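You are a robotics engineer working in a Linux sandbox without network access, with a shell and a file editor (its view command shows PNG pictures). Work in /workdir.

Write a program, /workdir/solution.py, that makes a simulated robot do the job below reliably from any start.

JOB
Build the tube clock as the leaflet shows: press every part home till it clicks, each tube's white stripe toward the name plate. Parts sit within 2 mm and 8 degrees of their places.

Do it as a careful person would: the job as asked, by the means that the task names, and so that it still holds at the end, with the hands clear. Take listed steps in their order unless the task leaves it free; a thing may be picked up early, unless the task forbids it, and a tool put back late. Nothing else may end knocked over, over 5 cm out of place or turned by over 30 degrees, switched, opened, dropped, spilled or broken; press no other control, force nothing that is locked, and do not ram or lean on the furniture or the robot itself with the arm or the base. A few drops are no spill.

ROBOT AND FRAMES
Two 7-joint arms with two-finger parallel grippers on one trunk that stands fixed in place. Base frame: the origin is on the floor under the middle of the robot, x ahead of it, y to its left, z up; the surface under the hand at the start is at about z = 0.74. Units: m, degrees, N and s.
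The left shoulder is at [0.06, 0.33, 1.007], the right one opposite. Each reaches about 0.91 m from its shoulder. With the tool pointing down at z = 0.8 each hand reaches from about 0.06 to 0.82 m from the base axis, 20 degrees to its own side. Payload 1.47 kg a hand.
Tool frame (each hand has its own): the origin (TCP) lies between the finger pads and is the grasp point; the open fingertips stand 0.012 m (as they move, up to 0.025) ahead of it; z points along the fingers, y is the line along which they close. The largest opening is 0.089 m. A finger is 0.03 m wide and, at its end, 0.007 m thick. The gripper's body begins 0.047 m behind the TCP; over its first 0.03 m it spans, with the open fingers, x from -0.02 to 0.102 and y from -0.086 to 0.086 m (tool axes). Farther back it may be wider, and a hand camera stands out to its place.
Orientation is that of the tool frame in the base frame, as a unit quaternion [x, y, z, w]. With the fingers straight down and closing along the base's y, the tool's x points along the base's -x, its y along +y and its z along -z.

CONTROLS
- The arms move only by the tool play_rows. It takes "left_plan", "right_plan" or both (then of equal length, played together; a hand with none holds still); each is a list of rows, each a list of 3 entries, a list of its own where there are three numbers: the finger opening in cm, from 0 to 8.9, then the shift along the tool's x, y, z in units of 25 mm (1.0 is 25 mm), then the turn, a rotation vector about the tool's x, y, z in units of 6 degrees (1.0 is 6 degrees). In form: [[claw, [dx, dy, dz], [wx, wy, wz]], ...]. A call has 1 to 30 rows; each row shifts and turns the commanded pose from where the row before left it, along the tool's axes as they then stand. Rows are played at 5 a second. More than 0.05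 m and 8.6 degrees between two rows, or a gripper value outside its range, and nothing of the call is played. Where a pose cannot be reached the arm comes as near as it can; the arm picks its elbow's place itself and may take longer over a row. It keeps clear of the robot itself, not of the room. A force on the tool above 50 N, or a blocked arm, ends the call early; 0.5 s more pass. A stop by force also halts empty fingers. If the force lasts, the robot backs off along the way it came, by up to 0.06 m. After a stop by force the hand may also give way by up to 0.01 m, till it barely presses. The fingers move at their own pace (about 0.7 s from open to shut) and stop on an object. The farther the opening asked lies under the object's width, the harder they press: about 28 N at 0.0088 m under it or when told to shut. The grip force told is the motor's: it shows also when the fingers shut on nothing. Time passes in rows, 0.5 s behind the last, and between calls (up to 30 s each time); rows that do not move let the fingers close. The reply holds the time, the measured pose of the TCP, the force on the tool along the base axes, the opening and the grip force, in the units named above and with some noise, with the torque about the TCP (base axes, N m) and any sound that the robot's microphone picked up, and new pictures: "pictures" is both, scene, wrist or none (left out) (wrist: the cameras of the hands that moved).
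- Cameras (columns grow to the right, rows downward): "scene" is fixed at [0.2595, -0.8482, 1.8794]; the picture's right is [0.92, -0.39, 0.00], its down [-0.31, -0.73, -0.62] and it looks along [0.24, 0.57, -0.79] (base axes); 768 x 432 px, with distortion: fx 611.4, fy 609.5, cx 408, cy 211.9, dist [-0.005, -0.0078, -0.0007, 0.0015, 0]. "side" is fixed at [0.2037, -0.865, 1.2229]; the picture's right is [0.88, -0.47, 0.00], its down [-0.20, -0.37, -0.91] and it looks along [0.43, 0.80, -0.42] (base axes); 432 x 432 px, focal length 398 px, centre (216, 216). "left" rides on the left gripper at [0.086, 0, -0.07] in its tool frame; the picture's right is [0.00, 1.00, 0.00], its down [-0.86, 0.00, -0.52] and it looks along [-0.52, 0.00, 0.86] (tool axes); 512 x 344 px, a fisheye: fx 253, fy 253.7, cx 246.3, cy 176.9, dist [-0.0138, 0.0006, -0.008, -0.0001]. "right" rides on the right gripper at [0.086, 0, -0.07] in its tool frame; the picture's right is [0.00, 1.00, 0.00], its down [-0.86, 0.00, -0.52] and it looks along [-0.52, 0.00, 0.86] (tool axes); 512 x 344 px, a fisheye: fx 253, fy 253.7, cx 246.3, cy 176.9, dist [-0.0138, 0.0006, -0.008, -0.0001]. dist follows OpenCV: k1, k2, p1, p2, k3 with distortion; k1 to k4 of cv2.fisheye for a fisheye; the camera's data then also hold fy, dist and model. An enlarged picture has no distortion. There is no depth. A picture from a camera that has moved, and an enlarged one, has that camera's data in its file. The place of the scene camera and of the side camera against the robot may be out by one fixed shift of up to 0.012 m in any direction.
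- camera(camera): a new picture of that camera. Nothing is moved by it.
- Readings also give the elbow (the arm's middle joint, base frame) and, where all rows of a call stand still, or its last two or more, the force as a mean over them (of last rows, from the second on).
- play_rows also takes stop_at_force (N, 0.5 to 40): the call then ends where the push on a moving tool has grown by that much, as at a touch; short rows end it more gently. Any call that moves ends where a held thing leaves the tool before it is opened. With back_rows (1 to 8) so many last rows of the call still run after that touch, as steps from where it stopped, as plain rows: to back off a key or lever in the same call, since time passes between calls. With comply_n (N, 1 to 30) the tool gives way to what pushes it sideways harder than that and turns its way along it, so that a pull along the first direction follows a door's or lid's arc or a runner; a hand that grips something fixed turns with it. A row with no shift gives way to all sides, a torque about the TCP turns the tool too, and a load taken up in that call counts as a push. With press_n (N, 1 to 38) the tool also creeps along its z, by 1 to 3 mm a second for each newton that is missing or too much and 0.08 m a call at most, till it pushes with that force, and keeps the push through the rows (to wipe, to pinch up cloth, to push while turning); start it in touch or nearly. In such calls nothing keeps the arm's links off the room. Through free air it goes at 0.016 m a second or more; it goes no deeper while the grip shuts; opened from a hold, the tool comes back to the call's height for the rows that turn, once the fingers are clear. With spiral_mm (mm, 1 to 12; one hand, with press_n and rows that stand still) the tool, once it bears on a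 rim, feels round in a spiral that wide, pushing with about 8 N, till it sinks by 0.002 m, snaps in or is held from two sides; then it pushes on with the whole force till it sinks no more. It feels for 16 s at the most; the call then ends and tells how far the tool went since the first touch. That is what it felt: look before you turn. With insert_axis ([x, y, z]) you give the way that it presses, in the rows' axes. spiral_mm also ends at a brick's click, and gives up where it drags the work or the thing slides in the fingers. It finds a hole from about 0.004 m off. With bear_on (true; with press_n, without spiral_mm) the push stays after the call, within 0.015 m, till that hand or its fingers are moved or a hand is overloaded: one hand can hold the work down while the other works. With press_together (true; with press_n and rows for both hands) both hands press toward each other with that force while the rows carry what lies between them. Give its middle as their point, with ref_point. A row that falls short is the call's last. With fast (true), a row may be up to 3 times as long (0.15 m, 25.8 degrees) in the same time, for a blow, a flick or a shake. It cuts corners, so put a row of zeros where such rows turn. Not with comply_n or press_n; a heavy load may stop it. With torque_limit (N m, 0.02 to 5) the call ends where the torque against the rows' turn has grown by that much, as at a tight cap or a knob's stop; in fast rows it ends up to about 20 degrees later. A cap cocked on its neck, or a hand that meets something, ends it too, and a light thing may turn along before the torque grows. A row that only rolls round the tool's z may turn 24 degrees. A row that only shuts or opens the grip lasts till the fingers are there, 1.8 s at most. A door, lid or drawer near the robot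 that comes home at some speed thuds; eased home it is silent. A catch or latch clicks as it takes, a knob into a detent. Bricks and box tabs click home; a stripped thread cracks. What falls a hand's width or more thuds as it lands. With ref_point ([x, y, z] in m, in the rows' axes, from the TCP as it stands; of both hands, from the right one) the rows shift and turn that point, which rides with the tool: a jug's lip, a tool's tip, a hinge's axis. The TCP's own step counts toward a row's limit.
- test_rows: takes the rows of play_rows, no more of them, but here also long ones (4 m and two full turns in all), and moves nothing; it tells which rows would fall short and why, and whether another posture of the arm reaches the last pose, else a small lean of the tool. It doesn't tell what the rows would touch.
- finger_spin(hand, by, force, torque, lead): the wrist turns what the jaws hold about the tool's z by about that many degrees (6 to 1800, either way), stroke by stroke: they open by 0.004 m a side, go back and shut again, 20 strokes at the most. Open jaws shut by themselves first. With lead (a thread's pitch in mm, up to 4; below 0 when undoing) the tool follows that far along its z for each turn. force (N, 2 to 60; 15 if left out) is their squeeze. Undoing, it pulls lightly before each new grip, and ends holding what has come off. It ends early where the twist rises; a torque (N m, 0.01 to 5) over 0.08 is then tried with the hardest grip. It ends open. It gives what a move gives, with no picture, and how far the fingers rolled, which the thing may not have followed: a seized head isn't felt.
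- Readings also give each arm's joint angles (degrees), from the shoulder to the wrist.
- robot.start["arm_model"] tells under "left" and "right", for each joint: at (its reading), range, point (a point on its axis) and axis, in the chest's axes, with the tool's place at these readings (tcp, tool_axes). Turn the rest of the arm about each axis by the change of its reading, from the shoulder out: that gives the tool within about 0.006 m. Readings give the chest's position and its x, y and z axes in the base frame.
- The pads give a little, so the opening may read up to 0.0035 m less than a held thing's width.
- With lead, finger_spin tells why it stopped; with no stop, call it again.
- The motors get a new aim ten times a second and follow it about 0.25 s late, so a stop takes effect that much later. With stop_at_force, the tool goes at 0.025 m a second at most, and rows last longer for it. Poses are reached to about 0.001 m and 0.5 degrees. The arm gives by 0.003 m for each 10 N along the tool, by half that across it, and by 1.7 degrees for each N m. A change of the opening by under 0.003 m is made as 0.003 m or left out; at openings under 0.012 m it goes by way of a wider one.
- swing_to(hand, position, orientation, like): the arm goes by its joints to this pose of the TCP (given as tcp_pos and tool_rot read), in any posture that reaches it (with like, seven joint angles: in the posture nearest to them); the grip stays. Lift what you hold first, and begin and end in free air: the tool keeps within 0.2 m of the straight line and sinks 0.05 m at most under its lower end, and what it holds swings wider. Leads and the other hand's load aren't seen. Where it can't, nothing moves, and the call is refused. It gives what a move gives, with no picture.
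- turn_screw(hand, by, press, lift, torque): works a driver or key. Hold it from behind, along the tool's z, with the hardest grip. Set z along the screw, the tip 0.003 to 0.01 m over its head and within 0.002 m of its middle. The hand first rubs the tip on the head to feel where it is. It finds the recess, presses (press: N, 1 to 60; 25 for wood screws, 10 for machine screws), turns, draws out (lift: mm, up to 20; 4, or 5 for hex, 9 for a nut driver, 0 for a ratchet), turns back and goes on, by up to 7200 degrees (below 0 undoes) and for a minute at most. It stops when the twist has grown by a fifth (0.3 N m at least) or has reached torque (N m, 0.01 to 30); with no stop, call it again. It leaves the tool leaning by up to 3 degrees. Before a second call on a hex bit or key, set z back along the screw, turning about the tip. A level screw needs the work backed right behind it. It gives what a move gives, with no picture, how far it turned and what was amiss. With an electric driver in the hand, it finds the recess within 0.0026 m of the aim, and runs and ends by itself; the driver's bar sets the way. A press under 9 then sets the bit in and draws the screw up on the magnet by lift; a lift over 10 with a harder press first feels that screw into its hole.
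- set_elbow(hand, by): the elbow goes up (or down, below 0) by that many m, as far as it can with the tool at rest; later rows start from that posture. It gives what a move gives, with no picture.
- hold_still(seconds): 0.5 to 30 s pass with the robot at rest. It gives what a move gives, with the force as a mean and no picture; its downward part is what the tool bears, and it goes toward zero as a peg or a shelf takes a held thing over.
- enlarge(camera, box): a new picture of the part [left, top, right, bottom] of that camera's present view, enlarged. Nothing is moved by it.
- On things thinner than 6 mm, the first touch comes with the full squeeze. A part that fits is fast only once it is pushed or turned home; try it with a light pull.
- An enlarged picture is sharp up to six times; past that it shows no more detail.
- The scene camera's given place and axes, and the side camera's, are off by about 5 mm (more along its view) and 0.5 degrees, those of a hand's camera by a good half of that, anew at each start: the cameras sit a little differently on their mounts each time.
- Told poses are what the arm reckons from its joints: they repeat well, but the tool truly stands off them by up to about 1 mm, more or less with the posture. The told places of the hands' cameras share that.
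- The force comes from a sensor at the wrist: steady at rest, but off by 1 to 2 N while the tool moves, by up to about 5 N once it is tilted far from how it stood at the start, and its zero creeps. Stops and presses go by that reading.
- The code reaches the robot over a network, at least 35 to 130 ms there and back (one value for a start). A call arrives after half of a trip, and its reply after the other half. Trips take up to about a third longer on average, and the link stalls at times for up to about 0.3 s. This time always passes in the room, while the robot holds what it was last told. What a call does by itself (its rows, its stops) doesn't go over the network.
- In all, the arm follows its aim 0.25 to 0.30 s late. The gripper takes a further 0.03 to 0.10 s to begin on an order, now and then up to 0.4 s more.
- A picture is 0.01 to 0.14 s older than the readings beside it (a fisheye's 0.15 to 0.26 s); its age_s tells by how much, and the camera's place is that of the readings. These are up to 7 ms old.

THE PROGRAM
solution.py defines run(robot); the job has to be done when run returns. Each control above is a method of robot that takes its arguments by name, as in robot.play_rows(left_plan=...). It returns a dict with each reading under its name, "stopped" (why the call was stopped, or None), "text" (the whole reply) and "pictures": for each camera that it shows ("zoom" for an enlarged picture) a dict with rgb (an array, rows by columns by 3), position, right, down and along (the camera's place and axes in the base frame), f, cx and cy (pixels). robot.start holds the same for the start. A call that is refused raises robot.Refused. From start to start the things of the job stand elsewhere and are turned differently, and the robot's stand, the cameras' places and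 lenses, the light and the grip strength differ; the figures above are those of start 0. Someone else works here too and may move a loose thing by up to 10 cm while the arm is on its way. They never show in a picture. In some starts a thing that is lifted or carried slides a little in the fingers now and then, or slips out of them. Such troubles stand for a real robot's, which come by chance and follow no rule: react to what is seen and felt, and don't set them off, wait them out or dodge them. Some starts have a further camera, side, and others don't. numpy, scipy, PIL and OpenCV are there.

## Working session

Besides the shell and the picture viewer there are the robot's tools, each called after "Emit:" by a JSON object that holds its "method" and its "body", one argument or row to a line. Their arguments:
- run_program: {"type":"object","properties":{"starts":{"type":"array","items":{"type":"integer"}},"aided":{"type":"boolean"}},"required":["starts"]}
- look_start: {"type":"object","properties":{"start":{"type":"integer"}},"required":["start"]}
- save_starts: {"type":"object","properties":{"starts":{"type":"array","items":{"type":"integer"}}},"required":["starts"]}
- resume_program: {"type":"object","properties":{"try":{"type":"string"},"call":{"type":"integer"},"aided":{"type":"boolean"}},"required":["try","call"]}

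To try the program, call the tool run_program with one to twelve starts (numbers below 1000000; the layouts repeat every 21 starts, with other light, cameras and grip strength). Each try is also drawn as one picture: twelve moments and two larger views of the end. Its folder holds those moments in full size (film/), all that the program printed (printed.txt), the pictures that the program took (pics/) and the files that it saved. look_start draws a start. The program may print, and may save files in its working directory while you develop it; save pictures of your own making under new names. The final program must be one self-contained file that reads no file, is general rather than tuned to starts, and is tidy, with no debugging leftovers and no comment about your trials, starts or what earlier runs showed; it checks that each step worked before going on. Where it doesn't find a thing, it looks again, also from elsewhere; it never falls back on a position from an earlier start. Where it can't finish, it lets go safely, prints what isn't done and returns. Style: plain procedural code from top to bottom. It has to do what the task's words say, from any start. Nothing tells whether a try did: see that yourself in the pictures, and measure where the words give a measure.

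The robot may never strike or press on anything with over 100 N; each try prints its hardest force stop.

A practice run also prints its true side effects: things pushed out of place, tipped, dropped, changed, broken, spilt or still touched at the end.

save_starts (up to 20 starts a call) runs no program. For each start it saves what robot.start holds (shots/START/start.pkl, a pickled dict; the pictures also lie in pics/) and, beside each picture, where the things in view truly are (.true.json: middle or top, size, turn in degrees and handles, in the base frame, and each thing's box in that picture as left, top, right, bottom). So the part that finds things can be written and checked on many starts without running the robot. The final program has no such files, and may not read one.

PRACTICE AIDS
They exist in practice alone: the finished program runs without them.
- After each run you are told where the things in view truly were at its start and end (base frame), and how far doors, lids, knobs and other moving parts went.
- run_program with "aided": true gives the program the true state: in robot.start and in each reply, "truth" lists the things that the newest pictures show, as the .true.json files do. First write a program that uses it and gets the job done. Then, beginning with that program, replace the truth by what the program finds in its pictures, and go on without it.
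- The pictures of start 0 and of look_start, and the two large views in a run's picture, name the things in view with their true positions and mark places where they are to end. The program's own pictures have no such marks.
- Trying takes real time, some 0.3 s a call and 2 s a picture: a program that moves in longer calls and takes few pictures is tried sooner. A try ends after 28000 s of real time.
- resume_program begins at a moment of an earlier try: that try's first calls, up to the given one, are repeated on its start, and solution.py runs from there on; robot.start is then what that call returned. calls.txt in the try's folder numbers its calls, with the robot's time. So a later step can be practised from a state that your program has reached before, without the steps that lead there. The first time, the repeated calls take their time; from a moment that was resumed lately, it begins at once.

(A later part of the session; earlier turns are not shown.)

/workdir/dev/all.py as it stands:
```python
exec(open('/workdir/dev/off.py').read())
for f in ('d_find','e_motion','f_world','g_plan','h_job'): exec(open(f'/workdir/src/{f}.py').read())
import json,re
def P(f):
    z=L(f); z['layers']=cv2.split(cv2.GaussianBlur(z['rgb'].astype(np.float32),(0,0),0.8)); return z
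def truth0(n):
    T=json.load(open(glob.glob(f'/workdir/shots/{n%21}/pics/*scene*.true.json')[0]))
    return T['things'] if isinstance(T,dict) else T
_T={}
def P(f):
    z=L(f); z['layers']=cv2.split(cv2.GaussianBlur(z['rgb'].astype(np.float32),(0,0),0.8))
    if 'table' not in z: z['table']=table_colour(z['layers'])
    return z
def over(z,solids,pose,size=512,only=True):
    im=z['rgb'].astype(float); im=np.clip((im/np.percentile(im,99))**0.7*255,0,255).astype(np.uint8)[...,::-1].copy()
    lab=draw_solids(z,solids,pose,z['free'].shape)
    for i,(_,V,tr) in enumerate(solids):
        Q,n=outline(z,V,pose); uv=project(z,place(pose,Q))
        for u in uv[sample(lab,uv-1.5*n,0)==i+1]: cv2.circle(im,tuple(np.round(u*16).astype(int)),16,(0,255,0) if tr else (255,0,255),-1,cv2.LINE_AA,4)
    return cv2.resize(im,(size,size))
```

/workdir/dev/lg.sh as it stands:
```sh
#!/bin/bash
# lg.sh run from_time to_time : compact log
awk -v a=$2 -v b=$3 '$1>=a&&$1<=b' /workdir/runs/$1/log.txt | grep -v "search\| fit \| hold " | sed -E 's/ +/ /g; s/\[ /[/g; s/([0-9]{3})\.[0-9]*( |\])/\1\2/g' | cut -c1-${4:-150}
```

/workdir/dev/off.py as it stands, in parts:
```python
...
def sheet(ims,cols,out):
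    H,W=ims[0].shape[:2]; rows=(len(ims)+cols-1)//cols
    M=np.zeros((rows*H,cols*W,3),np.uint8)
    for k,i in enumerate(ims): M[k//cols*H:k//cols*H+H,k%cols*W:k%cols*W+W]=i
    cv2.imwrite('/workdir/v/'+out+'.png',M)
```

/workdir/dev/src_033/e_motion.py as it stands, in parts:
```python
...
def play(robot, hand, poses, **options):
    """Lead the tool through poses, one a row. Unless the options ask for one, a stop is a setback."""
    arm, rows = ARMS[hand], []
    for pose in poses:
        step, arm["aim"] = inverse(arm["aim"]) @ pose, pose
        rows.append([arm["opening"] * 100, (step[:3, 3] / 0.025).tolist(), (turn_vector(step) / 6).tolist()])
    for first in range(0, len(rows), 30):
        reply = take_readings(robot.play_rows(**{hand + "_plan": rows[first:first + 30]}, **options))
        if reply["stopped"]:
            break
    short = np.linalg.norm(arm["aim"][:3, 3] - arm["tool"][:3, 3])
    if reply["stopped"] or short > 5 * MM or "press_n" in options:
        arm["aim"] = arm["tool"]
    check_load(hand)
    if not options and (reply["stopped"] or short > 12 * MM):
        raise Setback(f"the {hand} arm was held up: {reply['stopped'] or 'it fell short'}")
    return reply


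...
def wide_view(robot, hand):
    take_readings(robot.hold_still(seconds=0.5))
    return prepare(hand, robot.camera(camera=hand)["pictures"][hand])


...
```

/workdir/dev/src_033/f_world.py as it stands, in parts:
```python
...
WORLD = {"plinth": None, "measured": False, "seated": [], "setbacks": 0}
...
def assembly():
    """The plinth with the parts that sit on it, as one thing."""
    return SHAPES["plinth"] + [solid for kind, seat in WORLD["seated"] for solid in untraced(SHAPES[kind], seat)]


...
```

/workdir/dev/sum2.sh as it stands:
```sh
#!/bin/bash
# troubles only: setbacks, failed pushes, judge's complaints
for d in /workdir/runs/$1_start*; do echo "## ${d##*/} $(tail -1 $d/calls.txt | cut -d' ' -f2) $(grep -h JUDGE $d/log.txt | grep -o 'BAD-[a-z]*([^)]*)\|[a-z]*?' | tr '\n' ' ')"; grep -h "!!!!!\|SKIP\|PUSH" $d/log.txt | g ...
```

Emit:
{"method": "run_program", "body": {
  "starts": [20,92,93,94,95,96,97,98,99,100,103,104],
  "aided": true
}}

```text
start 20: the program ran to its end; ended at 938 s after 599 calls; force stops 0; side effects: none; picture: runs/034_start20/film.png
truly, at the start (base frame, m): clock plinth middle [0.449, -0.077, 0.76], turned -22.0 degrees; logic module middle [0.415, 0.065, 0.748], turned -161.0 degrees; timer module middle [0.607, 0.383, 0.748], turned -141.0 degrees; power module middle [0.772, 0.214, 0.75], turned -87.0 degrees; buzzer module middle [0.647, 0.04, 0.749], turned 105.0 degrees; smoked hood middle [0.515, -0.385, 0.753], turned 58.0 degrees; brass knob middle [0.635, -0.1, 0.748], turned -29.0 degrees; brass knob middle [0.554, -0.244, 0.748], turned 80.0 degrees; dot lamp middle [0.764, 0.379, 0.762], turned -93.0 degrees; dot lamp middle [0.732, -0.207, 0.762], turned -158.0 degrees; glow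 tube middle [0.595, 0.197, 0.771], turned 78.0 degrees; glow tube middle [0.487, 0.332, 0.771], turned 148.0 degrees; glow tube middle [0.589, 0.102, 0.771], turned 12.0 degrees; glow tube middle [0.665, -0.147, 0.771], turned -23.0 degrees; glow tube middle [0.742, -0.423, 0.771], turned 141.0 degrees; glow tube middle [0.729, -0.155, 0.771], turned 54.0 degrees
truly, at the end (base frame, m): clock plinth middle [0.447, -0.079, 0.76], turned -22.0 degrees; logic module middle [0.407, -0.034, 0.772], turned -23.0 degrees; timer module middle [0.448, -0.051, 0.772], turned -22.0 degrees; power module middle [0.485, -0.066, 0.773], turned -22.0 degrees; buzzer module middle [0.518, -0.08, 0.772], turned -22.0 degrees; smoked hood middle [0.457, -0.055, 0.777], turned -22.0 degrees; brass knob middle [0.357, -0.014, 0.777], turned -34.0 degrees; brass knob middle [0.557, -0.096, 0.777], turned -130.0 degrees; dot lamp middle [0.397, -0.087, 0.786], turned 145.0 degrees; dot lamp middle [0.477, -0.12, 0.786], turned 135.0 degrees; glow tube middle [0.344, -0.065, 0.795], turned -21.0 degrees; glow tube middle [0.451, -0.109, 0.795], turned -21.0 degrees; glow tube middle [0.371, -0.077, 0.795], turned -23.0 degrees; glow tube middle [0.531, -0.142, 0.795], turned -22.0 degrees; glow tube middle [0.503, -0.131, 0.795], turned -22.0 degrees; glow tube middle [0.423, -0.098, 0.795], turned -25.0 degrees
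The clock is built.

start 92: the program ran to its end; ended at 1255 s after 796 calls; force stops 0; side effects: none; picture: runs/034_start92/film.png
truly, at the start (base frame, m): clock plinth middle [0.624, 0.019, 0.76], turned -90.0 degrees; logic module middle [0.742, 0.296, 0.748], turned 32.0 degrees; timer module middle [0.662, 0.523, 0.748], turned -53.0 degrees; power module middle [0.443, 0.027, 0.75], turned 141.0 degrees; buzzer module middle [0.525, 0.372, 0.749], turned -140.0 degrees; smoked hood middle [0.533, -0.379, 0.753], turned -146.0 degrees; brass knob middle [0.537, 0.217, 0.748], turned 169.0 degrees; brass knob middle [0.722, 0.137, 0.748], turned -81.0 degrees; dot lamp middle [0.702, 0.179, 0.762], turned 28.0 degrees; dot lamp middle [0.427, -0.226, 0.762], turned -144.0 degrees; glow tube middle [0.747, -0.073, 0.771], turned 115.0 degrees; glow tube middle [0.596, 0.213, 0.771], turned -150.0 degrees; glow tube middle [0.744, 0.418, 0.771], turned -78.0 degrees; glow tube middle [0.844, -0.254, 0.771], turned 124.0 degrees; glow tube middle [0.503, -0.102, 0.771], turned 101.0 degrees; glow tube middle [0.621, -0.17, 0.771], turned 3.0 degrees
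truly, at the end (base frame, m): clock plinth middle [0.624, 0.019, 0.76], turned -90.0 degrees; logic module middle [0.65, 0.074, 0.772], turned -90.0 degrees; timer module middle [0.65, 0.03, 0.772], turned -89.0 degrees; power module middle [0.651, -0.011, 0.773], turned -90.0 degrees; buzzer module middle [0.651, -0.046, 0.772], turned -89.0 degrees; smoked hood middle [0.65, 0.02, 0.777], turned -90.0 degrees; brass knob middle [0.651, -0.088, 0.777], turned 75.0 degrees; brass knob middle [0.65, 0.128, 0.777], turned 32.0 degrees; dot lamp middle [0.597, 0.062, 0.786], turned -51.0 degrees; dot lamp middle [0.598, -0.024, 0.786], turned 125.0 degrees; glow tube middle [0.597, 0.12, 0.795], turned -90.0 degrees; glow tube middle [0.597, 0.034, 0.795], turned -89.0 degrees; glow tube middle [0.598, -0.052, 0.795], turned -91.0 degrees; glow tube middle [0.597, 0.09, 0.795], turned -90.0 degrees; glow tube middle [0.597, 0.004, 0.795], turned -92.0 degrees; glow tube middle [0.598, -0.082, 0.795], turned -89.0 degrees
Setback: the plinth is not where it was
The clock is built.

start 93: the program ran to its end; ended at 1122 s after 678 calls; force stops 0; side effects: none; picture: runs/034_start93/film.png
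truly, at the start (base frame, m): clock plinth middle [0.517, 0.03, 0.76], turned 157.0 degrees; logic module middle [0.64, 0.455, 0.748], turned -3.0 degrees; timer module middle [0.714, 0.514, 0.748], turned -159.0 degrees; power module middle [0.506, 0.176, 0.75], turned 13.0 degrees; buzzer module middle [0.579, 0.472, 0.749], turned 11.0 degrees; smoked hood middle [0.456, -0.188, 0.753], turned 1.0 degrees; brass knob middle [0.695, 0.134, 0.748], turned -56.0 degrees; brass knob middle [0.794, -0.243, 0.748], turned -126.0 degrees; dot lamp middle [0.674, 0.238, 0.762], turned 21.0 degrees; dot lamp middle [0.727, -0.001, 0.762], turned -179.0 degrees; glow tube middle [0.55, 0.559, 0.771], turned -175.0 degrees; glow tube middle [0.626, 0.34, 0.771], turned 102.0 degrees; glow tube middle [0.609, 0.213, 0.771], turned 48.0 degrees; glow tube middle [0.77, -0.036, 0.771], turned 164.0 degrees; glow tube middle [0.569, -0.113, 0.771], turned 127.0 degrees; glow tube middle [0.654, -0.242, 0.771], turned 10.0 degrees
truly, at the end (base frame, m): clock plinth middle [0.517, 0.03, 0.76], turned 157.0 degrees; logic module middle [0.557, -0.015, 0.772], turned 157.0 degrees; timer module middle [0.516, 0.002, 0.772], turned 158.0 degrees; power module middle [0.479, 0.018, 0.773], turned 158.0 degrees; buzzer module middle [0.446, 0.031, 0.772], turned 157.0 degrees; smoked hood middle [0.507, 0.006, 0.777], turned 157.0 degrees; brass knob middle [0.607, -0.035, 0.777], turned -101.0 degrees; brass knob middle [0.407, 0.047, 0.777], turned 44.0 degrees; dot lamp middle [0.487, 0.072, 0.786], turned -158.0 degrees; dot lamp middle [0.567, 0.039, 0.786], turned -103.0 degrees; glow tube middle [0.434, 0.094, 0.795], turned 159.0 degrees; glow tube middle [0.593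, 0.028, 0.795], turned 158.0 degrees; glow tube middle [0.541, 0.049, 0.795], turned 157.0 degrees; glow tube middle [0.513, 0.061, 0.795], turned 155.0 degrees; glow tube middle [0.62, 0.016, 0.795], turned 157.0 degrees; glow tube middle [0.462, 0.082, 0.795], turned 157.0 degrees
Setback: the fingers met something at the hood
The clock is built.

start 94: the program ran to its end; ended at 971 s after 635 calls; force stops 0; side effects: none; picture: runs/034_start94/film.png
truly, at the start (base frame, m): clock plinth middle [0.47, -0.061, 0.76], turned -170.0 degrees; logic module middle [0.598, 0.084, 0.748], turned 1.0 degrees; timer module middle [0.737, 0.11, 0.748], turned -50.0 degrees; power module middle [0.451, 0.123, 0.75], turned -110.0 degrees; buzzer module middle [0.614, 0.382, 0.749], turned -139.0 degrees; smoked hood middle [0.438, -0.35, 0.753], turned -84.0 degrees; brass knob middle [0.842, 0.152, 0.748], turned 149.0 degrees; brass knob middle [0.579, -0.182, 0.748], turned -44.0 degrees; dot lamp middle [0.744, 0.182, 0.762], turned 60.0 degrees; dot lamp middle [0.515, -0.308, 0.762], turned 38.0 degrees; glow tube middle [0.691, 0.028, 0.771], turned 15.0 degrees; glow tube middle [0.49, 0.327, 0.771], turned -40.0 degrees; glow tube middle [0.618, 0.151, 0.771], turned 76.0 degrees; glow tube middle [0.653, -0.071, 0.771], turned 87.0 degrees; glow tube middle [0.588, -0.396, 0.771], turned -126.0 degrees; glow tube middle [0.52, -0.269, 0.771], turned 26.0 degrees
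truly, at the end (base frame, m): clock plinth middle [0.468, -0.061, 0.76], turned -171.0 degrees; logic module middle [0.526, -0.078, 0.772], turned -171.0 degrees; timer module middle [0.482, -0.085, 0.772], turned -172.0 degrees; power module middle [0.443, -0.091, 0.773], turned -171.0 degrees; buzzer module middle [0.407, -0.097, 0.772], turned -171.0 degrees; smoked hood middle [0.472, -0.086, 0.777], turned 9.0 degrees; brass knob middle [0.366, -0.103, 0.777], turned 20.0 degrees; brass knob middle [0.579, -0.069, 0.777], turned -88.0 degrees; dot lamp middle [0.422, -0.041, 0.786], turned 133.0 degrees; dot lamp middle [0.507, -0.027, 0.786], turned -138.0 degrees; glow tube middle [0.394, -0.045, 0.795], turned -171.0 degrees; glow tube middle [0.364, -0.05, 0.795], turned -169.0 degrees; glow tube middle [0.449, -0.036, 0.795], turned -168.0 degrees; glow tube middle [0.534, -0.023, 0.795], turned -170.0 degrees; glow tube middle [0.564, -0.018, 0.795], turned -171.0 degrees; glow tube middle [0.479, -0.032, 0.795], turned -172.0 degrees
The clock is built.

start 95: the program ran to its end; ended at 1093 s after 699 calls; force stops 0; side effects: none; picture: runs/034_start95/film.png
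truly, at the start (base frame, m): clock plinth middle [0.529, -0.078, 0.76], turned 54.0 degrees; logic module middle [0.445, 0.406, 0.748], turned -79.0 degrees; timer module middle [0.524, 0.187, 0.748], turned 138.0 degrees; power module middle [0.573, 0.332, 0.75], turned -44.0 degrees; buzzer module middle [0.747, 0.182, 0.749], turned -27.0 degrees; smoked hood middle [0.447, -0.372, 0.753], turned 12.0 degrees; brass knob middle [0.584, 0.132, 0.748], turned -121.0 degrees; brass knob middle [0.742, -0.017, 0.748], turned 11.0 degrees; dot lamp middle [0.756, 0.062, 0.762], turned 106.0 degrees; dot lamp middle [0.612, -0.313, 0.762], turned 76.0 degrees; glow tube middle [0.423, 0.222, 0.771], turned -131.0 degrees; glow tube middle [0.722, 0.275, 0.771], turned 177.0 degrees; glow tube middle [0.469, 0.145, 0.771], turned 103.0 degrees; glow tube middle [0.713, -0.153, 0.771], turned -14.0 degrees; glow tube middle [0.548, -0.269, 0.771], turned 57.0 degrees; glow tube middle [0.732, -0.221, 0.771], turned 167.0 degrees
truly, at the end (base frame, m): clock plinth middle [0.527, -0.078, 0.76], turned 54.0 degrees; logic module middle [0.474, -0.106, 0.772], turned 54.0 degrees; timer module middle [0.5, -0.071, 0.772], turned 54.0 degrees; power module middle [0.524, -0.038, 0.773], turned 54.0 degrees; buzzer module middle [0.545, -0.009, 0.772], turned 55.0 degrees; smoked hood middle [0.506, -0.062, 0.777], turned 54.0 degrees; brass knob middle [0.443, -0.15, 0.777], turned -121.0 degrees; brass knob middle [0.57, 0.025, 0.777], turned 43.0 degrees; dot lamp middle [0.524, -0.128, 0.786], turned 40.0 degrees; dot lamp middle [0.575, -0.059, 0.786], turned -58.0 degrees; glow tube middle [0.49, -0.175, 0.795], turned 54.0 degrees; glow tube middle [0.558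, -0.081, 0.795], turned 54.0 degrees; glow tube middle [0.609, -0.012, 0.795], turned 54.0 degrees; glow tube middle [0.507, -0.151, 0.795], turned 54.0 degrees; glow tube middle [0.591, -0.036, 0.795], turned 54.0 degrees; glow tube middle [0.54, -0.106, 0.795], turned 54.0 degrees
The clock is built.

start 96: the program ran to its end; ended at 1031 s after 664 calls; force stops 0; side effects: none; picture: runs/034_start96/film.png
truly, at the start (base frame, m): clock plinth middle [0.53, -0.056, 0.76], turned -85.0 degrees; logic module middle [0.739, -0.067, 0.748], turned -45.0 degrees; timer module middle [0.585, 0.328, 0.748], turned -174.0 degrees; power module middle [0.418, 0.126, 0.75], turned -154.0 degrees; buzzer module middle [0.558, 0.279, 0.749], turned 160.0 degrees; smoked hood middle [0.506, -0.411, 0.753], turned 170.0 degrees; brass knob middle [0.56, -0.316, 0.748], turned -178.0 degrees; brass knob middle [0.732, 0.116, 0.748], turned 116.0 degrees; dot lamp middle [0.553, 0.423, 0.762], turned 133.0 degrees; dot lamp middle [0.439, -0.306, 0.762], turned 44.0 degrees; glow tube middle [0.863, 0.34, 0.771], turned -134.0 degrees; glow tube middle [0.509, 0.163, 0.771], turned 77.0 degrees; glow tube middle [0.827, 0.199, 0.771], turned 118.0 degrees; glow tube middle [0.749, -0.393, 0.771], turned -29.0 degrees; glow tube middle [0.674, 0.042, 0.771], turned 75.0 degrees; glow tube middle [0.659, -0.436, 0.771], turned 123.0 degrees
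truly, at the end (base frame, m): clock plinth middle [0.529, -0.057, 0.76], turned -85.0 degrees; logic module middle [0.55, 0.0, 0.772], turned -84.0 degrees; timer module middle [0.554, -0.044, 0.772], turned -85.0 degrees; power module middle [0.558, -0.084, 0.773], turned -85.0 degrees; buzzer module middle [0.561, -0.12, 0.772], turned -85.0 degrees; smoked hood middle [0.555, -0.054, 0.777], turned -85.0 degrees; brass knob middle [0.545, 0.053, 0.777], turned -72.0 degrees; brass knob middle [0.565, -0.162, 0.777], turned 37.0 degrees; dot lamp middle [0.498, -0.016, 0.786], turned 116.0 degrees; dot lamp middle [0.506, -0.102, 0.786], turned 164.0 degrees; glow tube middle [0.504, -0.074, 0.795], turned -85.0 degrees; glow tube middle [0.512, -0.16, 0.795], turned -84.0 degrees; glow tube middle [0.501, -0.044, 0.795], turned -85.0 degrees; glow tube middle [0.496, 0.012, 0.795], turned -84.0 degrees; glow tube middle [0.509, -0.13, 0.795], turned -84.0 degrees; glow tube middle [0.493, 0.041, 0.795], turned -84.0 degrees
The clock is built.

start 97: the program ran to its end; ended at 1044 s after 652 calls; force stops 0; side effects: none; picture: runs/034_start97/film.png
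truly, at the start (base frame, m): clock plinth middle [0.448, 0.057, 0.76], turned -61.0 degrees; logic module middle [0.477, 0.373, 0.748], turned 68.0 degrees; timer module middle [0.511, 0.524, 0.748], turned 7.0 degrees; power module middle [0.746, 0.419, 0.75], turned -27.0 degrees; buzzer module middle [0.732, 0.142, 0.749], turned -10.0 degrees; smoked hood middle [0.583, -0.205, 0.753], turned -79.0 degrees; brass knob middle [0.751, -0.259, 0.748], turned -160.0 degrees; brass knob middle [0.455, 0.238, 0.748], turned 168.0 degrees; dot lamp middle [0.747, 0.184, 0.762], turned -128.0 degrees; dot lamp middle [0.462, -0.266, 0.762], turned 106.0 degrees; glow tube middle [0.633, 0.193, 0.771], turned -82.0 degrees; glow tube middle [0.638, 0.498, 0.771], turned -72.0 degrees; glow tube middle [0.684, 0.162, 0.771], turned 36.0 degrees; glow tube middle [0.76, -0.051, 0.771], turned -34.0 degrees; glow tube middle [0.592, 0.186, 0.771], turned -4.0 degrees; glow tube middle [0.516, -0.118, 0.771], turned 59.0 degrees
truly, at the end (base frame, m): clock plinth middle [0.447, 0.056, 0.76], turned -61.0 degrees; logic module middle [0.444, 0.116, 0.772], turned -61.0 degrees; timer module middle [0.465, 0.078, 0.772], turned -61.0 degrees; power module middle [0.484, 0.043, 0.773], turned -61.0 degrees; buzzer module middle [0.501, 0.011, 0.772], turned -60.0 degrees; smoked hood middle [0.47, 0.069, 0.777], turned -61.0 degrees; brass knob middle [0.418, 0.164, 0.777], turned 0.0 degrees; brass knob middle [0.522, -0.026, 0.777], turned 91.0 degrees; dot lamp middle [0.402, 0.081, 0.786], turned -69.0 degrees; dot lamp middle [0.444, 0.006, 0.786], turned 64.0 degrees; glow tube middle [0.389, 0.106, 0.795], turned -61.0 degrees; glow tube middle [0.43, 0.03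, 0.795], turned -65.0 degrees; glow tube middle [0.374, 0.132, 0.795], turned -61.0 degrees; glow tube middle [0.457, -0.019, 0.795], turned -61.0 degrees; glow tube middle [0.416, 0.057, 0.795], turned -61.0 degrees; glow tube middle [0.472, -0.045, 0.795], turned -64.0 degrees
The clock is built.

start 98: the program ran to its end; ended at 1102 s after 674 calls; force stops 0; side effects: none; picture: runs/034_start98/film.png
truly, at the start (base frame, m): clock plinth middle [0.458, -0.03, 0.76], turned 177.0 degrees; logic module middle [0.566, 0.361, 0.748], turned 164.0 degrees; timer module middle [0.804, 0.257, 0.748], turned -97.0 degrees; power module middle [0.531, 0.118, 0.75], turned -168.0 degrees; buzzer module middle [0.571, 0.275, 0.749], turned 174.0 degrees; smoked hood middle [0.553, -0.253, 0.753], turned -92.0 degrees; brass knob middle [0.644, 0.034, 0.748], turned 5.0 degrees; brass knob middle [0.465, -0.347, 0.748], turned 131.0 degrees; dot lamp middle [0.621, 0.388, 0.762], turned -50.0 degrees; dot lamp middle [0.775, -0.099, 0.762], turned -135.0 degrees; glow tube middle [0.67, 0.367, 0.771], turned 31.0 degrees; glow tube middle [0.741, 0.166, 0.771], turned 148.0 degrees; glow tube middle [0.618, 0.076, 0.771], turned -80.0 degrees; glow tube middle [0.727, -0.411, 0.771], turned -19.0 degrees; glow tube middle [0.553, -0.409, 0.771], turned 98.0 degrees; glow tube middle [0.385, -0.192, 0.771], turned -13.0 degrees
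truly, at the end (base frame, m): clock plinth middle [0.457, -0.03, 0.76], turned 177.0 degrees; logic module middle [0.509, -0.059, 0.772], turned 176.0 degrees; timer module middle [0.465, -0.057, 0.772], turned 177.0 degrees; power module middle [0.425, -0.054, 0.773], turned 177.0 degrees; buzzer module middle [0.389, -0.052, 0.772], turned 178.0 degrees; smoked hood middle [0.455, -0.056, 0.777], turned 177.0 degrees; brass knob middle [0.563, -0.062, 0.777], turned -125.0 degrees; brass knob middle [0.348, -0.05, 0.777], turned 9.0 degrees; dot lamp middle [0.501, -0.006, 0.786], turned -91.0 degrees; dot lamp middle [0.415, -0.001, 0.786], turned -30.0 degrees; glow tube middle [0.473, -0.004, 0.795], turned 176.0 degrees; glow tube middle [0.529, -0.007, 0.795], turned 177.0 degrees; glow tube middle [0.387, 0.001, 0.795], turned 177.0 degrees; glow tube middle [0.559, -0.009, 0.795], turned 177.0 degrees; glow tube middle [0.443, -0.002, 0.795], turned 177.0 degrees; glow tube middle [0.357, 0.002, 0.795], turned 177.0 degrees
Setback: the timer slipped
The clock is built.

start 99: the program ran to its end; ended at 1100 s after 703 calls; force stops 0; side effects: none; picture: runs/034_start99/film.png
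truly, at the start (base frame, m): clock plinth middle [0.455, -0.088, 0.76], turned -178.0 degrees; logic module middle [0.72, -0.033, 0.748], turned 10.0 degrees; timer module middle [0.517, 0.024, 0.748], turned -36.0 degrees; power module middle [0.448, 0.121, 0.75], turned -178.0 degrees; buzzer module middle [0.763, 0.331, 0.749], turned 131.0 degrees; smoked hood middle [0.442, -0.348, 0.753], turned -36.0 degrees; brass knob middle [0.835, -0.317, 0.748], turned 32.0 degrees; brass knob middle [0.652, -0.075, 0.748], turned -2.0 degrees; dot lamp middle [0.686, 0.222, 0.745], turned 78.0 degrees; dot lamp middle [0.724, -0.279, 0.762], turned 163.0 degrees; glow tube middle [0.465, 0.274, 0.771], turned -163.0 degrees; glow tube middle [0.509, 0.411, 0.771], turned -34.0 degrees; glow tube middle [0.694, 0.069, 0.771], turned 140.0 degrees; glow tube middle [0.809, -0.395, 0.771], turned -8.0 degrees; glow tube middle [0.624, -0.212, 0.771], turned -51.0 degrees; glow tube middle [0.543, -0.213, 0.771], turned 170.0 degrees
truly, at the end (base frame, m): clock plinth middle [0.454, -0.089, 0.76], turned -178.0 degrees; logic module middle [0.509, -0.113, 0.772], turned -178.0 degrees; timer module middle [0.465, -0.114, 0.772], turned -178.0 degrees; power module middle [0.425, -0.116, 0.773], turned -178.0 degrees; buzzer module middle [0.389, -0.117, 0.772], turned -178.0 degrees; smoked hood middle [0.455, -0.115, 0.777], turned 2.0 degrees; brass knob middle [0.347, -0.118, 0.777], turned -168.0 degrees; brass knob middle [0.563, -0.111, 0.777], turned -32.0 degrees; dot lamp middle [0.496, -0.06, 0.786], turned 62.0 degrees; dot lamp middle [0.41, -0.063, 0.786], turned -101.0 degrees; glow tube middle [0.382, -0.064, 0.795], turned -177.0 degrees; glow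 tube middle [0.352, -0.065, 0.795], turned -177.0 degrees; glow tube middle [0.438, -0.062, 0.795], turned -178.0 degrees; glow tube middle [0.468, -0.061, 0.795], turned -178.0 degrees; glow tube middle [0.524, -0.059, 0.795], turned -178.0 degrees; glow tube middle [0.554, -0.058, 0.795], turned -178.0 degrees
The clock is built.

start 100: the program ran to its end; ended at 1133 s after 700 calls; force stops 0; side effects: none; picture: runs/034_start100/film.png
truly, at the start (base frame, m): clock plinth middle [0.476, -0.107, 0.76], turned 74.0 degrees; logic module middle [0.788, 0.249, 0.748], turned -28.0 degrees; timer module middle [0.424, 0.225, 0.748], turned -88.0 degrees; power module middle [0.645, 0.027, 0.75], turned 158.0 degrees; buzzer module middle [0.398, 0.097, 0.749], turned -10.0 degrees; smoked hood middle [0.578, -0.381, 0.753], turned -91.0 degrees; brass knob middle [0.647, -0.048, 0.748], turned -143.0 degrees; brass knob middle [0.395, -0.28, 0.748], turned 177.0 degrees; dot lamp middle [0.558, 0.059, 0.762], turned 9.0 degrees; dot lamp middle [0.499, -0.469, 0.762], turned -165.0 degrees; glow tube middle [0.592, 0.317, 0.771], turned -115.0 degrees; glow tube middle [0.617, -0.099, 0.771], turned -143.0 degrees; glow tube middle [0.736, -0.135, 0.771], turned -119.0 degrees; glow tube middle [0.775, -0.412, 0.771], turned 56.0 degrees; glow tube middle [0.634, -0.572, 0.771], turned 19.0 degrees; glow tube middle [0.831, -0.318, 0.771], turned 142.0 degrees
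truly, at the end (base frame, m): clock plinth middle [0.473, -0.108, 0.76], turned 73.0 degrees; logic module middle [0.432, -0.152, 0.772], turned 73.0 degrees; timer module middle [0.445, -0.11, 0.772], turned 73.0 degrees; power module middle [0.456, -0.071, 0.773], turned 73.0 degrees; buzzer module middle [0.466, -0.037, 0.772], turned 74.0 degrees; smoked hood middle [0.448, -0.1, 0.777], turned -107.0 degrees; brass knob middle [0.479, 0.003, 0.777], turned 71.0 degrees; brass knob middle [0.417, -0.204, 0.777], turned -90.0 degrees; dot lamp middle [0.486, -0.157, 0.786], turned 74.0 degrees; dot lamp middle [0.511, -0.074, 0.786], turned 125.0 degrees; glow tube middle [0.519, -0.047, 0.795], turned 73.0 degrees; glow tube middle [0.527, -0.019, 0.795], turned 74.0 degrees; glow tube middle [0.503, -0.101, 0.795], turned 73.0 degrees; glow tube middle [0.494, -0.13, 0.795], turned 72.0 degrees; glow tube middle [0.478, -0.184, 0.795], turned 73.0 degrees; glow tube middle [0.47, -0.212, 0.795], turned 73.0 degrees
The clock is built.

start 103: the program ran to its end; ended at 1314 s after 784 calls; force stops 0; side effects: none; picture: runs/034_start103/film.png
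truly, at the start (base frame, m): clock plinth middle [0.562, -0.102, 0.76], turned 85.0 degrees; logic module middle [0.769, 0.232, 0.748], turned -67.0 degrees; timer module middle [0.447, 0.231, 0.748], turned -155.0 degrees; power module middle [0.444, 0.09, 0.75], turned -110.0 degrees; buzzer module middle [0.603, 0.209, 0.749], turned -129.0 degrees; smoked hood middle [0.743, -0.224, 0.753], turned -86.0 degrees; brass knob middle [0.424, -0.229, 0.748], turned 145.0 degrees; brass knob middle [0.788, -0.345, 0.748], turned 128.0 degrees; dot lamp middle [0.743, 0.055, 0.762], turned 101.0 degrees; dot lamp middle [0.512, -0.321, 0.762], turned -40.0 degrees; glow tube middle [0.606, 0.259, 0.771], turned -120.0 degrees; glow tube middle [0.662, -0.147, 0.771], turned 75.0 degrees; glow tube middle [0.705, 0.033, 0.771], turned 127.0 degrees; glow tube middle [0.493, -0.484, 0.771], turned -100.0 degrees; glow tube middle [0.493, -0.272, 0.771], turned -112.0 degrees; glow tube middle [0.901, -0.343, 0.771], turned 30.0 degrees
truly, at the end (base frame, m): clock plinth middle [0.561, -0.102, 0.76], turned 85.0 degrees; logic module middle [0.53, -0.154, 0.772], turned 85.0 degrees; timer module middle [0.534, -0.11, 0.772], turned 86.0 degrees; power module middle [0.537, -0.07, 0.773], turned 85.0 degrees; buzzer module middle [0.54, -0.034, 0.772], turned 85.0 degrees; smoked hood middle [0.535, -0.1, 0.777], turned 85.0 degrees; brass knob middle [0.544, 0.007, 0.777], turned -118.0 degrees; brass knob middle [0.526, -0.208, 0.777], turned 57.0 degrees; dot lamp middle [0.584, -0.148, 0.786], turned 73.0 degrees; dot lamp middle [0.591, -0.062, 0.786], turned 67.0 degrees; glow tube middle [0.594, -0.034, 0.795], turned 86.0 degrees; glow tube middle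 [0.579, -0.205, 0.795], turned 86.0 degrees; glow tube middle [0.582, -0.175, 0.795], turned 85.0 degrees; glow tube middle [0.586, -0.12, 0.795], turned 84.0 degrees; glow tube middle [0.596, -0.004, 0.795], turned 84.0 degrees; glow tube middle [0.589, -0.09, 0.795], turned 85.0 degrees
Setback: the fingers did not get the logic
The clock is built.

start 104: the program ran to its end; ended at 1359 s after 796 calls; force stops 0; side effects: none; picture: runs/034_start104/film.png
truly, at the start (base frame, m): clock plinth middle [0.449, -0.077, 0.76], turned -22.0 degrees; logic module middle [0.415, 0.065, 0.748], turned -161.0 degrees; timer module middle [0.607, 0.383, 0.748], turned -141.0 degrees; power module middle [0.772, 0.214, 0.75], turned -87.0 degrees; buzzer module middle [0.647, 0.04, 0.749], turned 105.0 degrees; smoked hood middle [0.515, -0.385, 0.753], turned 58.0 degrees; brass knob middle [0.635, -0.1, 0.748], turned -29.0 degrees; brass knob middle [0.554, -0.244, 0.748], turned 80.0 degrees; dot lamp middle [0.764, 0.379, 0.762], turned -93.0 degrees; dot lamp middle [0.732, -0.207, 0.762], turned -158.0 degrees; glow tube middle [0.595, 0.197, 0.771], turned 78.0 degrees; glow tube middle [0.487, 0.332, 0.771], turned 148.0 degrees; glow tube middle [0.589, 0.102, 0.771], turned 12.0 degrees; glow tube middle [0.665, -0.147, 0.771], turned -23.0 degrees; glow tube middle [0.742, -0.423, 0.771], turned 141.0 degrees; glow tube middle [0.729, -0.155, 0.771], turned 54.0 degrees
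truly, at the end (base frame, m): clock plinth middle [0.448, -0.078, 0.76], turned -22.0 degrees; logic module middle [0.408, -0.034, 0.772], turned -22.0 degrees; timer module middle [0.448, -0.05, 0.772], turned -21.0 degrees; power module middle [0.485, -0.065, 0.773], turned -21.0 degrees; buzzer module middle [0.519, -0.079, 0.772], turned -22.0 degrees; smoked hood middle [0.458, -0.054, 0.777], turned -22.0 degrees; brass knob middle [0.558, -0.095, 0.777], turned 33.0 degrees; brass knob middle [0.358, -0.013, 0.777], turned 53.0 degrees; dot lamp middle [0.478, -0.119, 0.786], turned 145.0 degrees; dot lamp middle [0.398, -0.087, 0.786], turned 157.0 degrees; glow tube middle [0.344, -0.065, 0.795], turned -22.0 degrees; glow tube middle [0.531, -0.141, 0.795], turned -23.0 degrees; glow tube middle [0.452, -0.109, 0.795], turned -22.0 degrees; glow tube middle [0.504, -0.13, 0.795], turned -22.0 degrees; glow tube middle [0.372, -0.076, 0.795], turned -19.0 degrees; glow tube middle [0.424, -0.098, 0.795], turned -22.0 degrees
Setback: the fingers did not get the logic
Setback: the logic slipped
The clock is built.
```

```bash
cd /workdir; dev/sum2.sh 034; grep -B12 -A6 "not where it was" runs/034_start92/log.txt | cut -c1-200; echo; grep -B14 -A3 "met something" runs/034_start93/log.txt | cut -c1-200; echo; sed -n 200,300p runs/033_start20/calls.txt | tr '\n' ';' | sed 's/ s / /g; s/play_rows/p/g; s/hold_still/h/g'
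```

```text
## 034_start100 1133.1 
 216.7 PUSH logic l 8:6.3 16:6.2 w16:5.2 w16:4.7 2:5.7
## 034_start103 1314.1 
 193.8 !!!!! Setback('the fingers did not get the logic')
## 034_start104 1359.1 
 187.5 !!!!! Setback('the fingers did not get the logic')
 299.9 !!!!! Setback('the logic slipped')
 606.7 PUSH buzzer l 8:6.2 16:6.2 w16:6.1 w16:6.0 2:5.8
 630.7 PUSH buzzer l 8:6.1 16:6.0 w16:6.0 w16:6.0 2:5.2
## 034_start20 937.8 
## 034_start92 1255.3 
 347.3 !!!!! Setback('the plinth is not where it was')
1053.2 PUSH tube l 8:3.9 w9:3.9 y8:3.9 y8:3.8 y8:3.8 y8:3.8 y8:3.8 y8:3.8 y8:3.7 y8:4.0 y8:4.0 y8:3.8 y8:3.8 y8:3.8 y8:3.7 y8:3.6 y8:3.6 y8:3.4 w9:3.4 2:3.8
## 034_start93 1121.9 
 349.7 !!!!! Setback('the fingers met something at the hood')
## 034_start94 970.6 
## 034_start95 1093.4 
 201.1 PUSH timer r 8:5.8 16:5.7 w16:5.5 w16:5.1 2:4.9
## 034_start96 1030.8 
## 034_start97 1043.8 
## 034_start98 1101.9 
 136.9 !!!!! Setback('the timer slipped')
## 034_start99 1099.7 
 347.3   fit 0.00 #38 [-0. -0.  0.  0. -0. -0.] 
 347.3   fit 0.16 #38 [-0.29 -0.58  0.    0.   -0.    0.03] 
 347.3   fit 0.00 #38 [ 0.  0. -0.  0. -0. -0.] 
 347.3   fit 0.11 #38 [ 0.01  0.33 -0.   -0.    0.    0.15] 
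 347.3   fit 0.00 #38 [ 0. -0. -0.  0. -0. -0.] 
 347.3   fit 0.10 #38 [ 0.13  0.17  0.   -0.    0.    0.02] 
 347.3   fit 0.00 #38 [-0. -0. -0.  0. -0. -0.] 
 347.3   fit 0.00 #38 [-0. -0. -0.  0. -0. -0.] 
 347.3   fit 0.00 #38 [ 0.  0. -0.  0. -0. -0.] 
 347.3   fit 0.15 #38 [ 0.29 -0.73 -0.    0.   -0.    0.01] 
 347.3   fit 0.00 #38 [ 0. -0. -0.  0. -0. -0.] 
 347.3   fit 0.13 #38 [-0.16 -0.18  0.    0.   -0.    0.07] 
 347.3 !!!!! Setback('the plinth is not where it was')
 365.7   hold hood #39 1.33 [ 0.   0.4 -0.5  0.   0.  -0.2]
 370.2   stop stopped in row 7 (right hand): the force on the tool changed by as much as  None z 0.7688 gap 0.0400 [0.4, -0.3, 0.1]
 408.1  search plinth 0.83(0.628,0.020) 0.50(0.627,0.021)
 433.1   fit 0.93 #50 [ 0.39 -3.96  0.11 -0.   -0.    0.27] 
 433.1   fit 0.98 #50 [ 0.37 -4.04 -0.62 -0.    0.    0.3 ] 
 433.1   fit 0.84 #50 [ 0.44 -4.2   0.43  0.   -0.    0.23] 

 290.9   fit 0.85 #31 [-0.07  0.41  0.   -0.   -0.    0.2 ] 
 299.8   picked gap 17.2 [ 0.09  0.   -0.29]
 308.9   fit 0.99 #33 [ 0.11  0.82 -0.    0.    0.   -0.01] 
 312.4   hold power #34 0.79 [-0.2  0.1 -0.3  0.   0.1 -0.1]
 324.9   PUSH power l  8:6.2(-0.7,-0.7) 16:5.3(-0.1,-0.4) w16:0.1(0.3,-0.6)snap 2:0.3(0.2,-0.6)
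 327.8 ===== hood 0.0
 337.4   ident 1.58 #35 [ 456.27 -188.99  740.  ] yaw 1 tilt 0
 337.4  PLAN hood right slant 0 w40 seat grasp [ 0.    0.   28.89] 0.3s
 345.0   match 1.58 #36 [ 457.47 -188.59  740.  ] yaw 1 tilt 0
 345.0   fit 0.50 #36 [ 0.45  0.84  0.   -0.    0.    0.26] 
 345.0   fit 0.51 #36 [ 0.   -0.02  0.   -0.    0.    0.02] 
 345.0   fit 0.53 #36 [-0.76  0.47  0.   -0.    0.    0.25] 
 345.0   fit 0.51 #36 [-0.   -0.03  0.   -0.    0.    0.03] 
 349.7   stop stopped in row 5 (right hand): the force on the tool changed by as much as  None z 0.7808 gap 0.0520 [0.2, -0.7, 0.5]
 349.7 !!!!! Setback('the fingers met something at the hood')
 385.8  search plinth 0.68(0.518,0.032) 0.56(0.517,0.031)
 385.8  search hood 1.32(0.529,-0.248) 1.27(0.529,-0.250) -0.60(0.490,0.598) -0.72(0.629,0.283) -0.74(0.629,0.279) -0.92(0.773,-0.029)
 385.8  search knob 1.03(0.694,0.136) 0.84(0.794,-0.242) 0.02(0.482,0.016) -0.23(0.722,-0.136) -0.32(0.724,0.404) -1.17(0.613,0.214) -1.23(0.775,-0.032)

200 318.4 swing_to;201 319.5 h;202 319.6 camera;203 321.5 swing_to;204 322.3 p;205 323.4 h;206 323.4 camera;207 326.1 swing_to;208 327.1 h;209 327.3 camera;210 329.2 swing_to;211 330.2 h;212 330.3 camera;213 331.4 p;214 333.4 swing_to;215 336.0 swing_to;216 337.1 h;217 337.1 camera;218 339.7 swing_to;219 341.3 p;220 342.4 h;221 342.4 camera;222 344.4 swing_to;223 345.5 h;224 345.6 camera;225 347.4 swing_to;226 348.5 h;227 348.6 camera;228 370.6 swing_to;229 374.6 swing_to;230 376.6 p;231 377.6 h;232 377.7 enlarge;233 379.8 p;234 386.4 swing_to;235 387.7 p;236 388.7 h;237 388.8 enlarge;238 395.6 p;239 400.7 swing_to;240 402.7 p;241 405.1 p;242 406.2 h;243 406.2 enlarge;244 407.6 p;245 408.6 p;246 410.9 p;247 412.3 p;248 413.3 h;249 413.4 enlarge;250 415.2 p;251 421.9 p;252 426.9 p;253 428.0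 h;254 428.0 enlarge;255 429.1 p;256 430.1 p;257 431.2 h;258 431.3 enlarge;259 432.9 p;260 434.3 p;261 436.1 p;262 438.0 p;263 441.0 p;264 443.2 p;265 444.4 p;266 446.0 p;267 447.0 p;268 449.5 swing_to;269 451.4 swing_to;270 452.6 p;271 453.7 h;272 453.8 enlarge;273 455.7 p;274 457.9 swing_to;275 459.1 p;276 460.5 p;277 461.6 h;278 461.6 enlarge;279 462.8 p;280 463.8 p;281 466.1 p;282 467.5 p;283 468.5 h;284 468.6 enlarge;285 470.3 p;286 476.9 p;287 478.0 h;288 478.1 enlarge;289 479.2 p;290 480.2 p;291 481.3 h;292 481.3 enlarge;293 483.0 p;294 484.4 p;295 486.2 p;296 488.0 p;297 489.8 p;298 492.1 p;299 493.3 p;300 494.9 p;
```

```bash
cd /workdir; ls runs/034_start92 | sed -n 30,52p | tr '\n' ' '; grep -n "" runs/034_start92/log.txt | sed -n '/===== hood/,+12p' | head -16 | cut -c1-160; cat > dev/q1.py <<'EOF'
exec(open('/workdir/dev/all.py').read())
d='/workdir/runs/034_start92'
ims=[]
for n in (37,38,39):
    z=P(glob.glob(d+'/%03d_*'%n)[0]); WORLD.update(plinth=z['plinth'],seated=z['seated'])
    ims.append(over(z,assembly(),z['plinth']))
f=sorted(glob.glob(d+'/*locate_hood*'))[-1]; print(f)
z=P(f); WORLD.update(plinth=z['plinth'],seated=z['seated']); ims.append(over(z,assembly(),z['plinth']))
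sheet(ims,2,'a')
EOF
python3 dev/q1.py
```

```text
030_examin_power.pkl 031_pick_power.pkl 032_grip_power.pkl 033_locate_power.pkl 034_check__power.pkl 035_examin_hood.pkl 036_pick_hood.pkl 037_grip_hood.pkl 038_locate_hood.pkl 039_check__hood.pkl 040_wide.pkl 041_wide.pkl 042_wide.pkl 043_wide.pkl 044_wide.pkl 045_wide.pkl 046_wide.pkl 047_wide.pkl 048_calibr_hood.pkl 049_calibr_hood.pkl 050_calibr_hood.pkl 051_calibr_hood.pkl 052_calibr_hood.pkl 62: 311.2 ===== hood 0.0
63: 319.0   ident 1.41 #35 [ 533.76 -378.66  740.  ] yaw 34 tilt 0
64: 319.0  PLAN hood right slant 0 w40 seat grasp [ 0.    0.   28.89] 0.3s
65: 326.1   match 1.65 #36 [ 535.76 -377.06  740.  ] yaw 34 tilt 0
66: 326.1   fit 0.68 #36 [ 0.59  0.04  0.    0.    0.   -0.22] 
67: 326.1   fit 0.69 #36 [-0. -0. -0.  0.  0. -0.] 
68: 326.1   fit 0.68 #36 [-1.97 -0.16  0.    0.    0.   -0.22] 
69: 326.1   fit 0.69 #36 [-0. -0. -0.  0.  0. -0.] 
70: 334.6   picked gap 40.0 [0.13 0.   0.21]
71: 347.3   fit 0.00 #38 [-0. -0.  0.  0. -0. -0.] 
72: 347.3   fit 0.00 #38 [ 0.  0.  0.  0. -0. -0.] 
73: 347.3   fit 0.33 #38 [-0.01 -0.76  0.    0.    0.    0.11] 
74: 347.3   fit 0.00 #38 [ 0.  0.  0.  0. -0. -0.] 
138: 458.0 ===== hood 0.0
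139: 488.1   ident 1.49 #54 [ 534.69 -378.68  740.  ] yaw 34 tilt 0
140: 495.3   ident 1.29 #55 [ 534.67 -378.66  740.  ] yaw 34 tilt 0
/workdir/runs/034_start92/058_locate_hood.pkl
```

View /workdir/v/a.png

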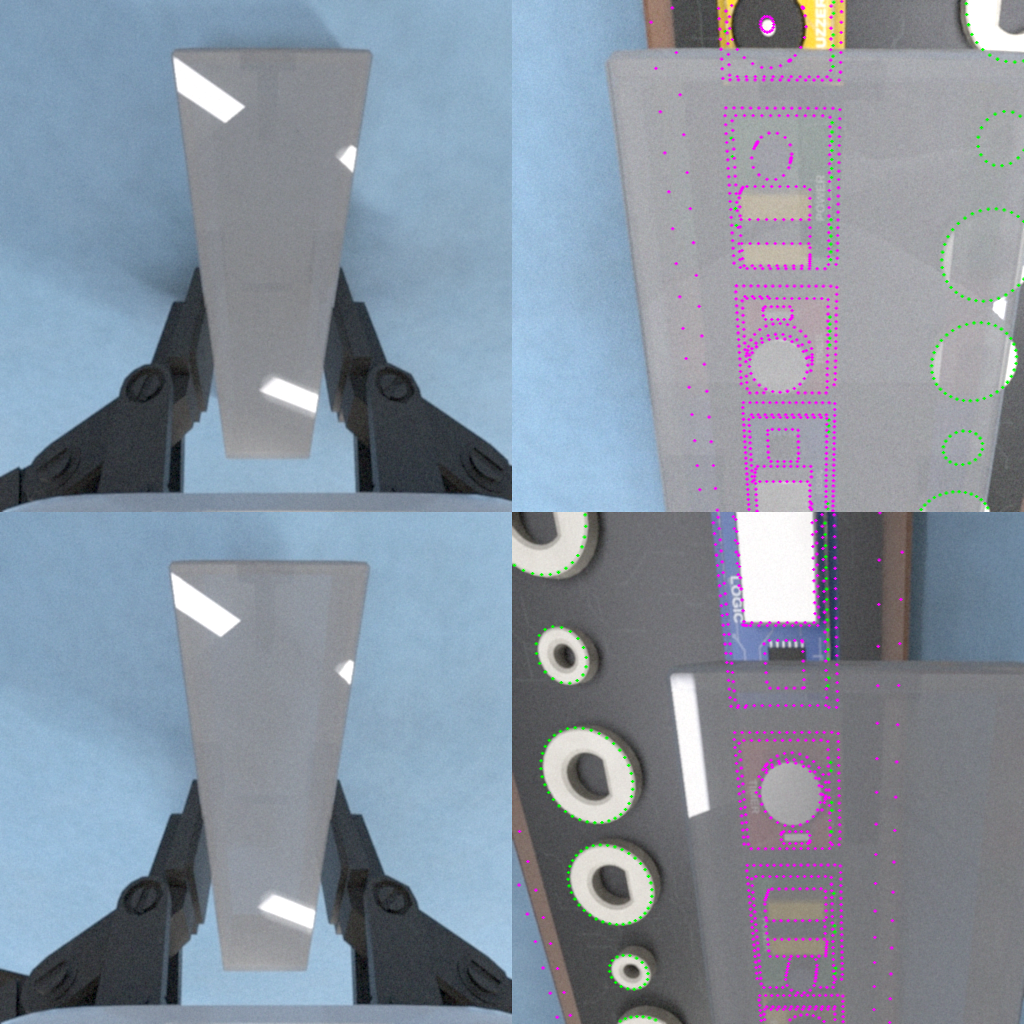

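```bash
cd /workdir; dev/lg.sh 034_start104 555 660 | cut -c1-220; echo; dev/lg.sh 034_start92 1000 1085 | cut -c1-260; echo; dev/lg.sh 034_start100 170 240 | cut -c1-200;  echo; dev/lg.sh 034_start95 160 225 | cut -c1-200
```

```text
 557 ident 1.16 #59 [647 39.52 740 ] yaw 105 tilt 0
 557 PLAN buzzer left slant 0 w16 seat grasp [0. 2. 33.93] 0.3s
 570 match 1.26 #60 [647 39.52 740 ] yaw 106 tilt 0
 579 picked gap 16.0 [-0.48 0. -0.33]
 606 PUSH buzzer l 8:6.2(1.6,-0.4) 16:6.2(2.4,-0.7) w16:6.1(2.4,-0.8) w16:6.0(2.4,-0.9) 2:5.8(-1.2,0.2)
 630 PUSH buzzer l 8:6.1(0.9,-0.1) 16:6.0(1.0,-0.2) w16:6.0(1.1,-0.2) w16:6.0(1.1,-0.3) 2:5.2(-1.8,0.5)
 652 PUSH buzzer l 8:5.8(-0.2,0.4) 16:4.9(-1.3,0.8) w16:-0.7(-1.6,0.6)snap 2:-0.6(-1.5,0.5)
 655 ===== power 0.03

1005 match 1.28 #105 [594 213 740 ] yaw -159 tilt 0
1014 picked gap 18.0 [0.11 0. 0.1 ]
1053 PUSH tube l 8:3.9(0.1,0.7) w9:3.9(0.4,0.8) y8:3.9(0.4,0.6) y8:3.8(0.4,0.2) y8:3.8(0.3,-0.0) y8:3.8(0.3,-0.1) y8:3.8(0.4,0.1) y8:3.8(0.7,0.4) y8:3
1061 SLIDE tube #110 0.63 [-0.1 -0.2 -2. -0.6 -1.2 -0.1]
1073 PUSH tube l 8:6.2(-0.7,1.6) w9:1.5(-0.4,0.3) 20:0.5(0.3,0.3)snap 2:0.5(0.5,0.3)
1075 ===== tube 0.015
1084 ident 0.96 #111 [503 -101 740 ] yaw -8 tilt 0
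1084 stripe None

 178 match 1.33 #21 [787 247 740 ] yaw -28 tilt 0
 186 picked gap 16.8 [0.51 0. -0.14]
 216 PUSH logic l 8:6.3(0.0,-0.7) 16:6.2(0.1,-0.7) w16:5.2(0.7,0.3) w16:4.7(1.1,0.4) 2:5.7(2.7,0.7)
 237 PUSH logic l 8:5.4(0.8,0.2) 16:5.0(0.7,0.2) w16:-0.6(1.7,0.3)snap 2:-0.6(1.8,0.3)
 239 ===== buzzer 0.066

 168 match 1.22 #20 [452 55.64 740 ] yaw 2 tilt 0
 177 picked gap 18.0 [-0.1 0. 0.3]
 201 PUSH timer r 8:5.8(1.2,0.0) 16:5.7(1.4,0.1) w16:5.5(1.2,0.2) w16:5.1(1.2,-0.1) 2:4.9(-1.1,0.1)
 208 SLIDE timer #25 1.00 [-0.6 0.2 0.3 0.3 -1.9 0.8]
 217 PUSH timer r 8:4.6(0.4,0.5) 16:-0.7(0.2,0.5)snap 2:-0.7(0.2,0.5)
 220 ===== logic -0.054
```

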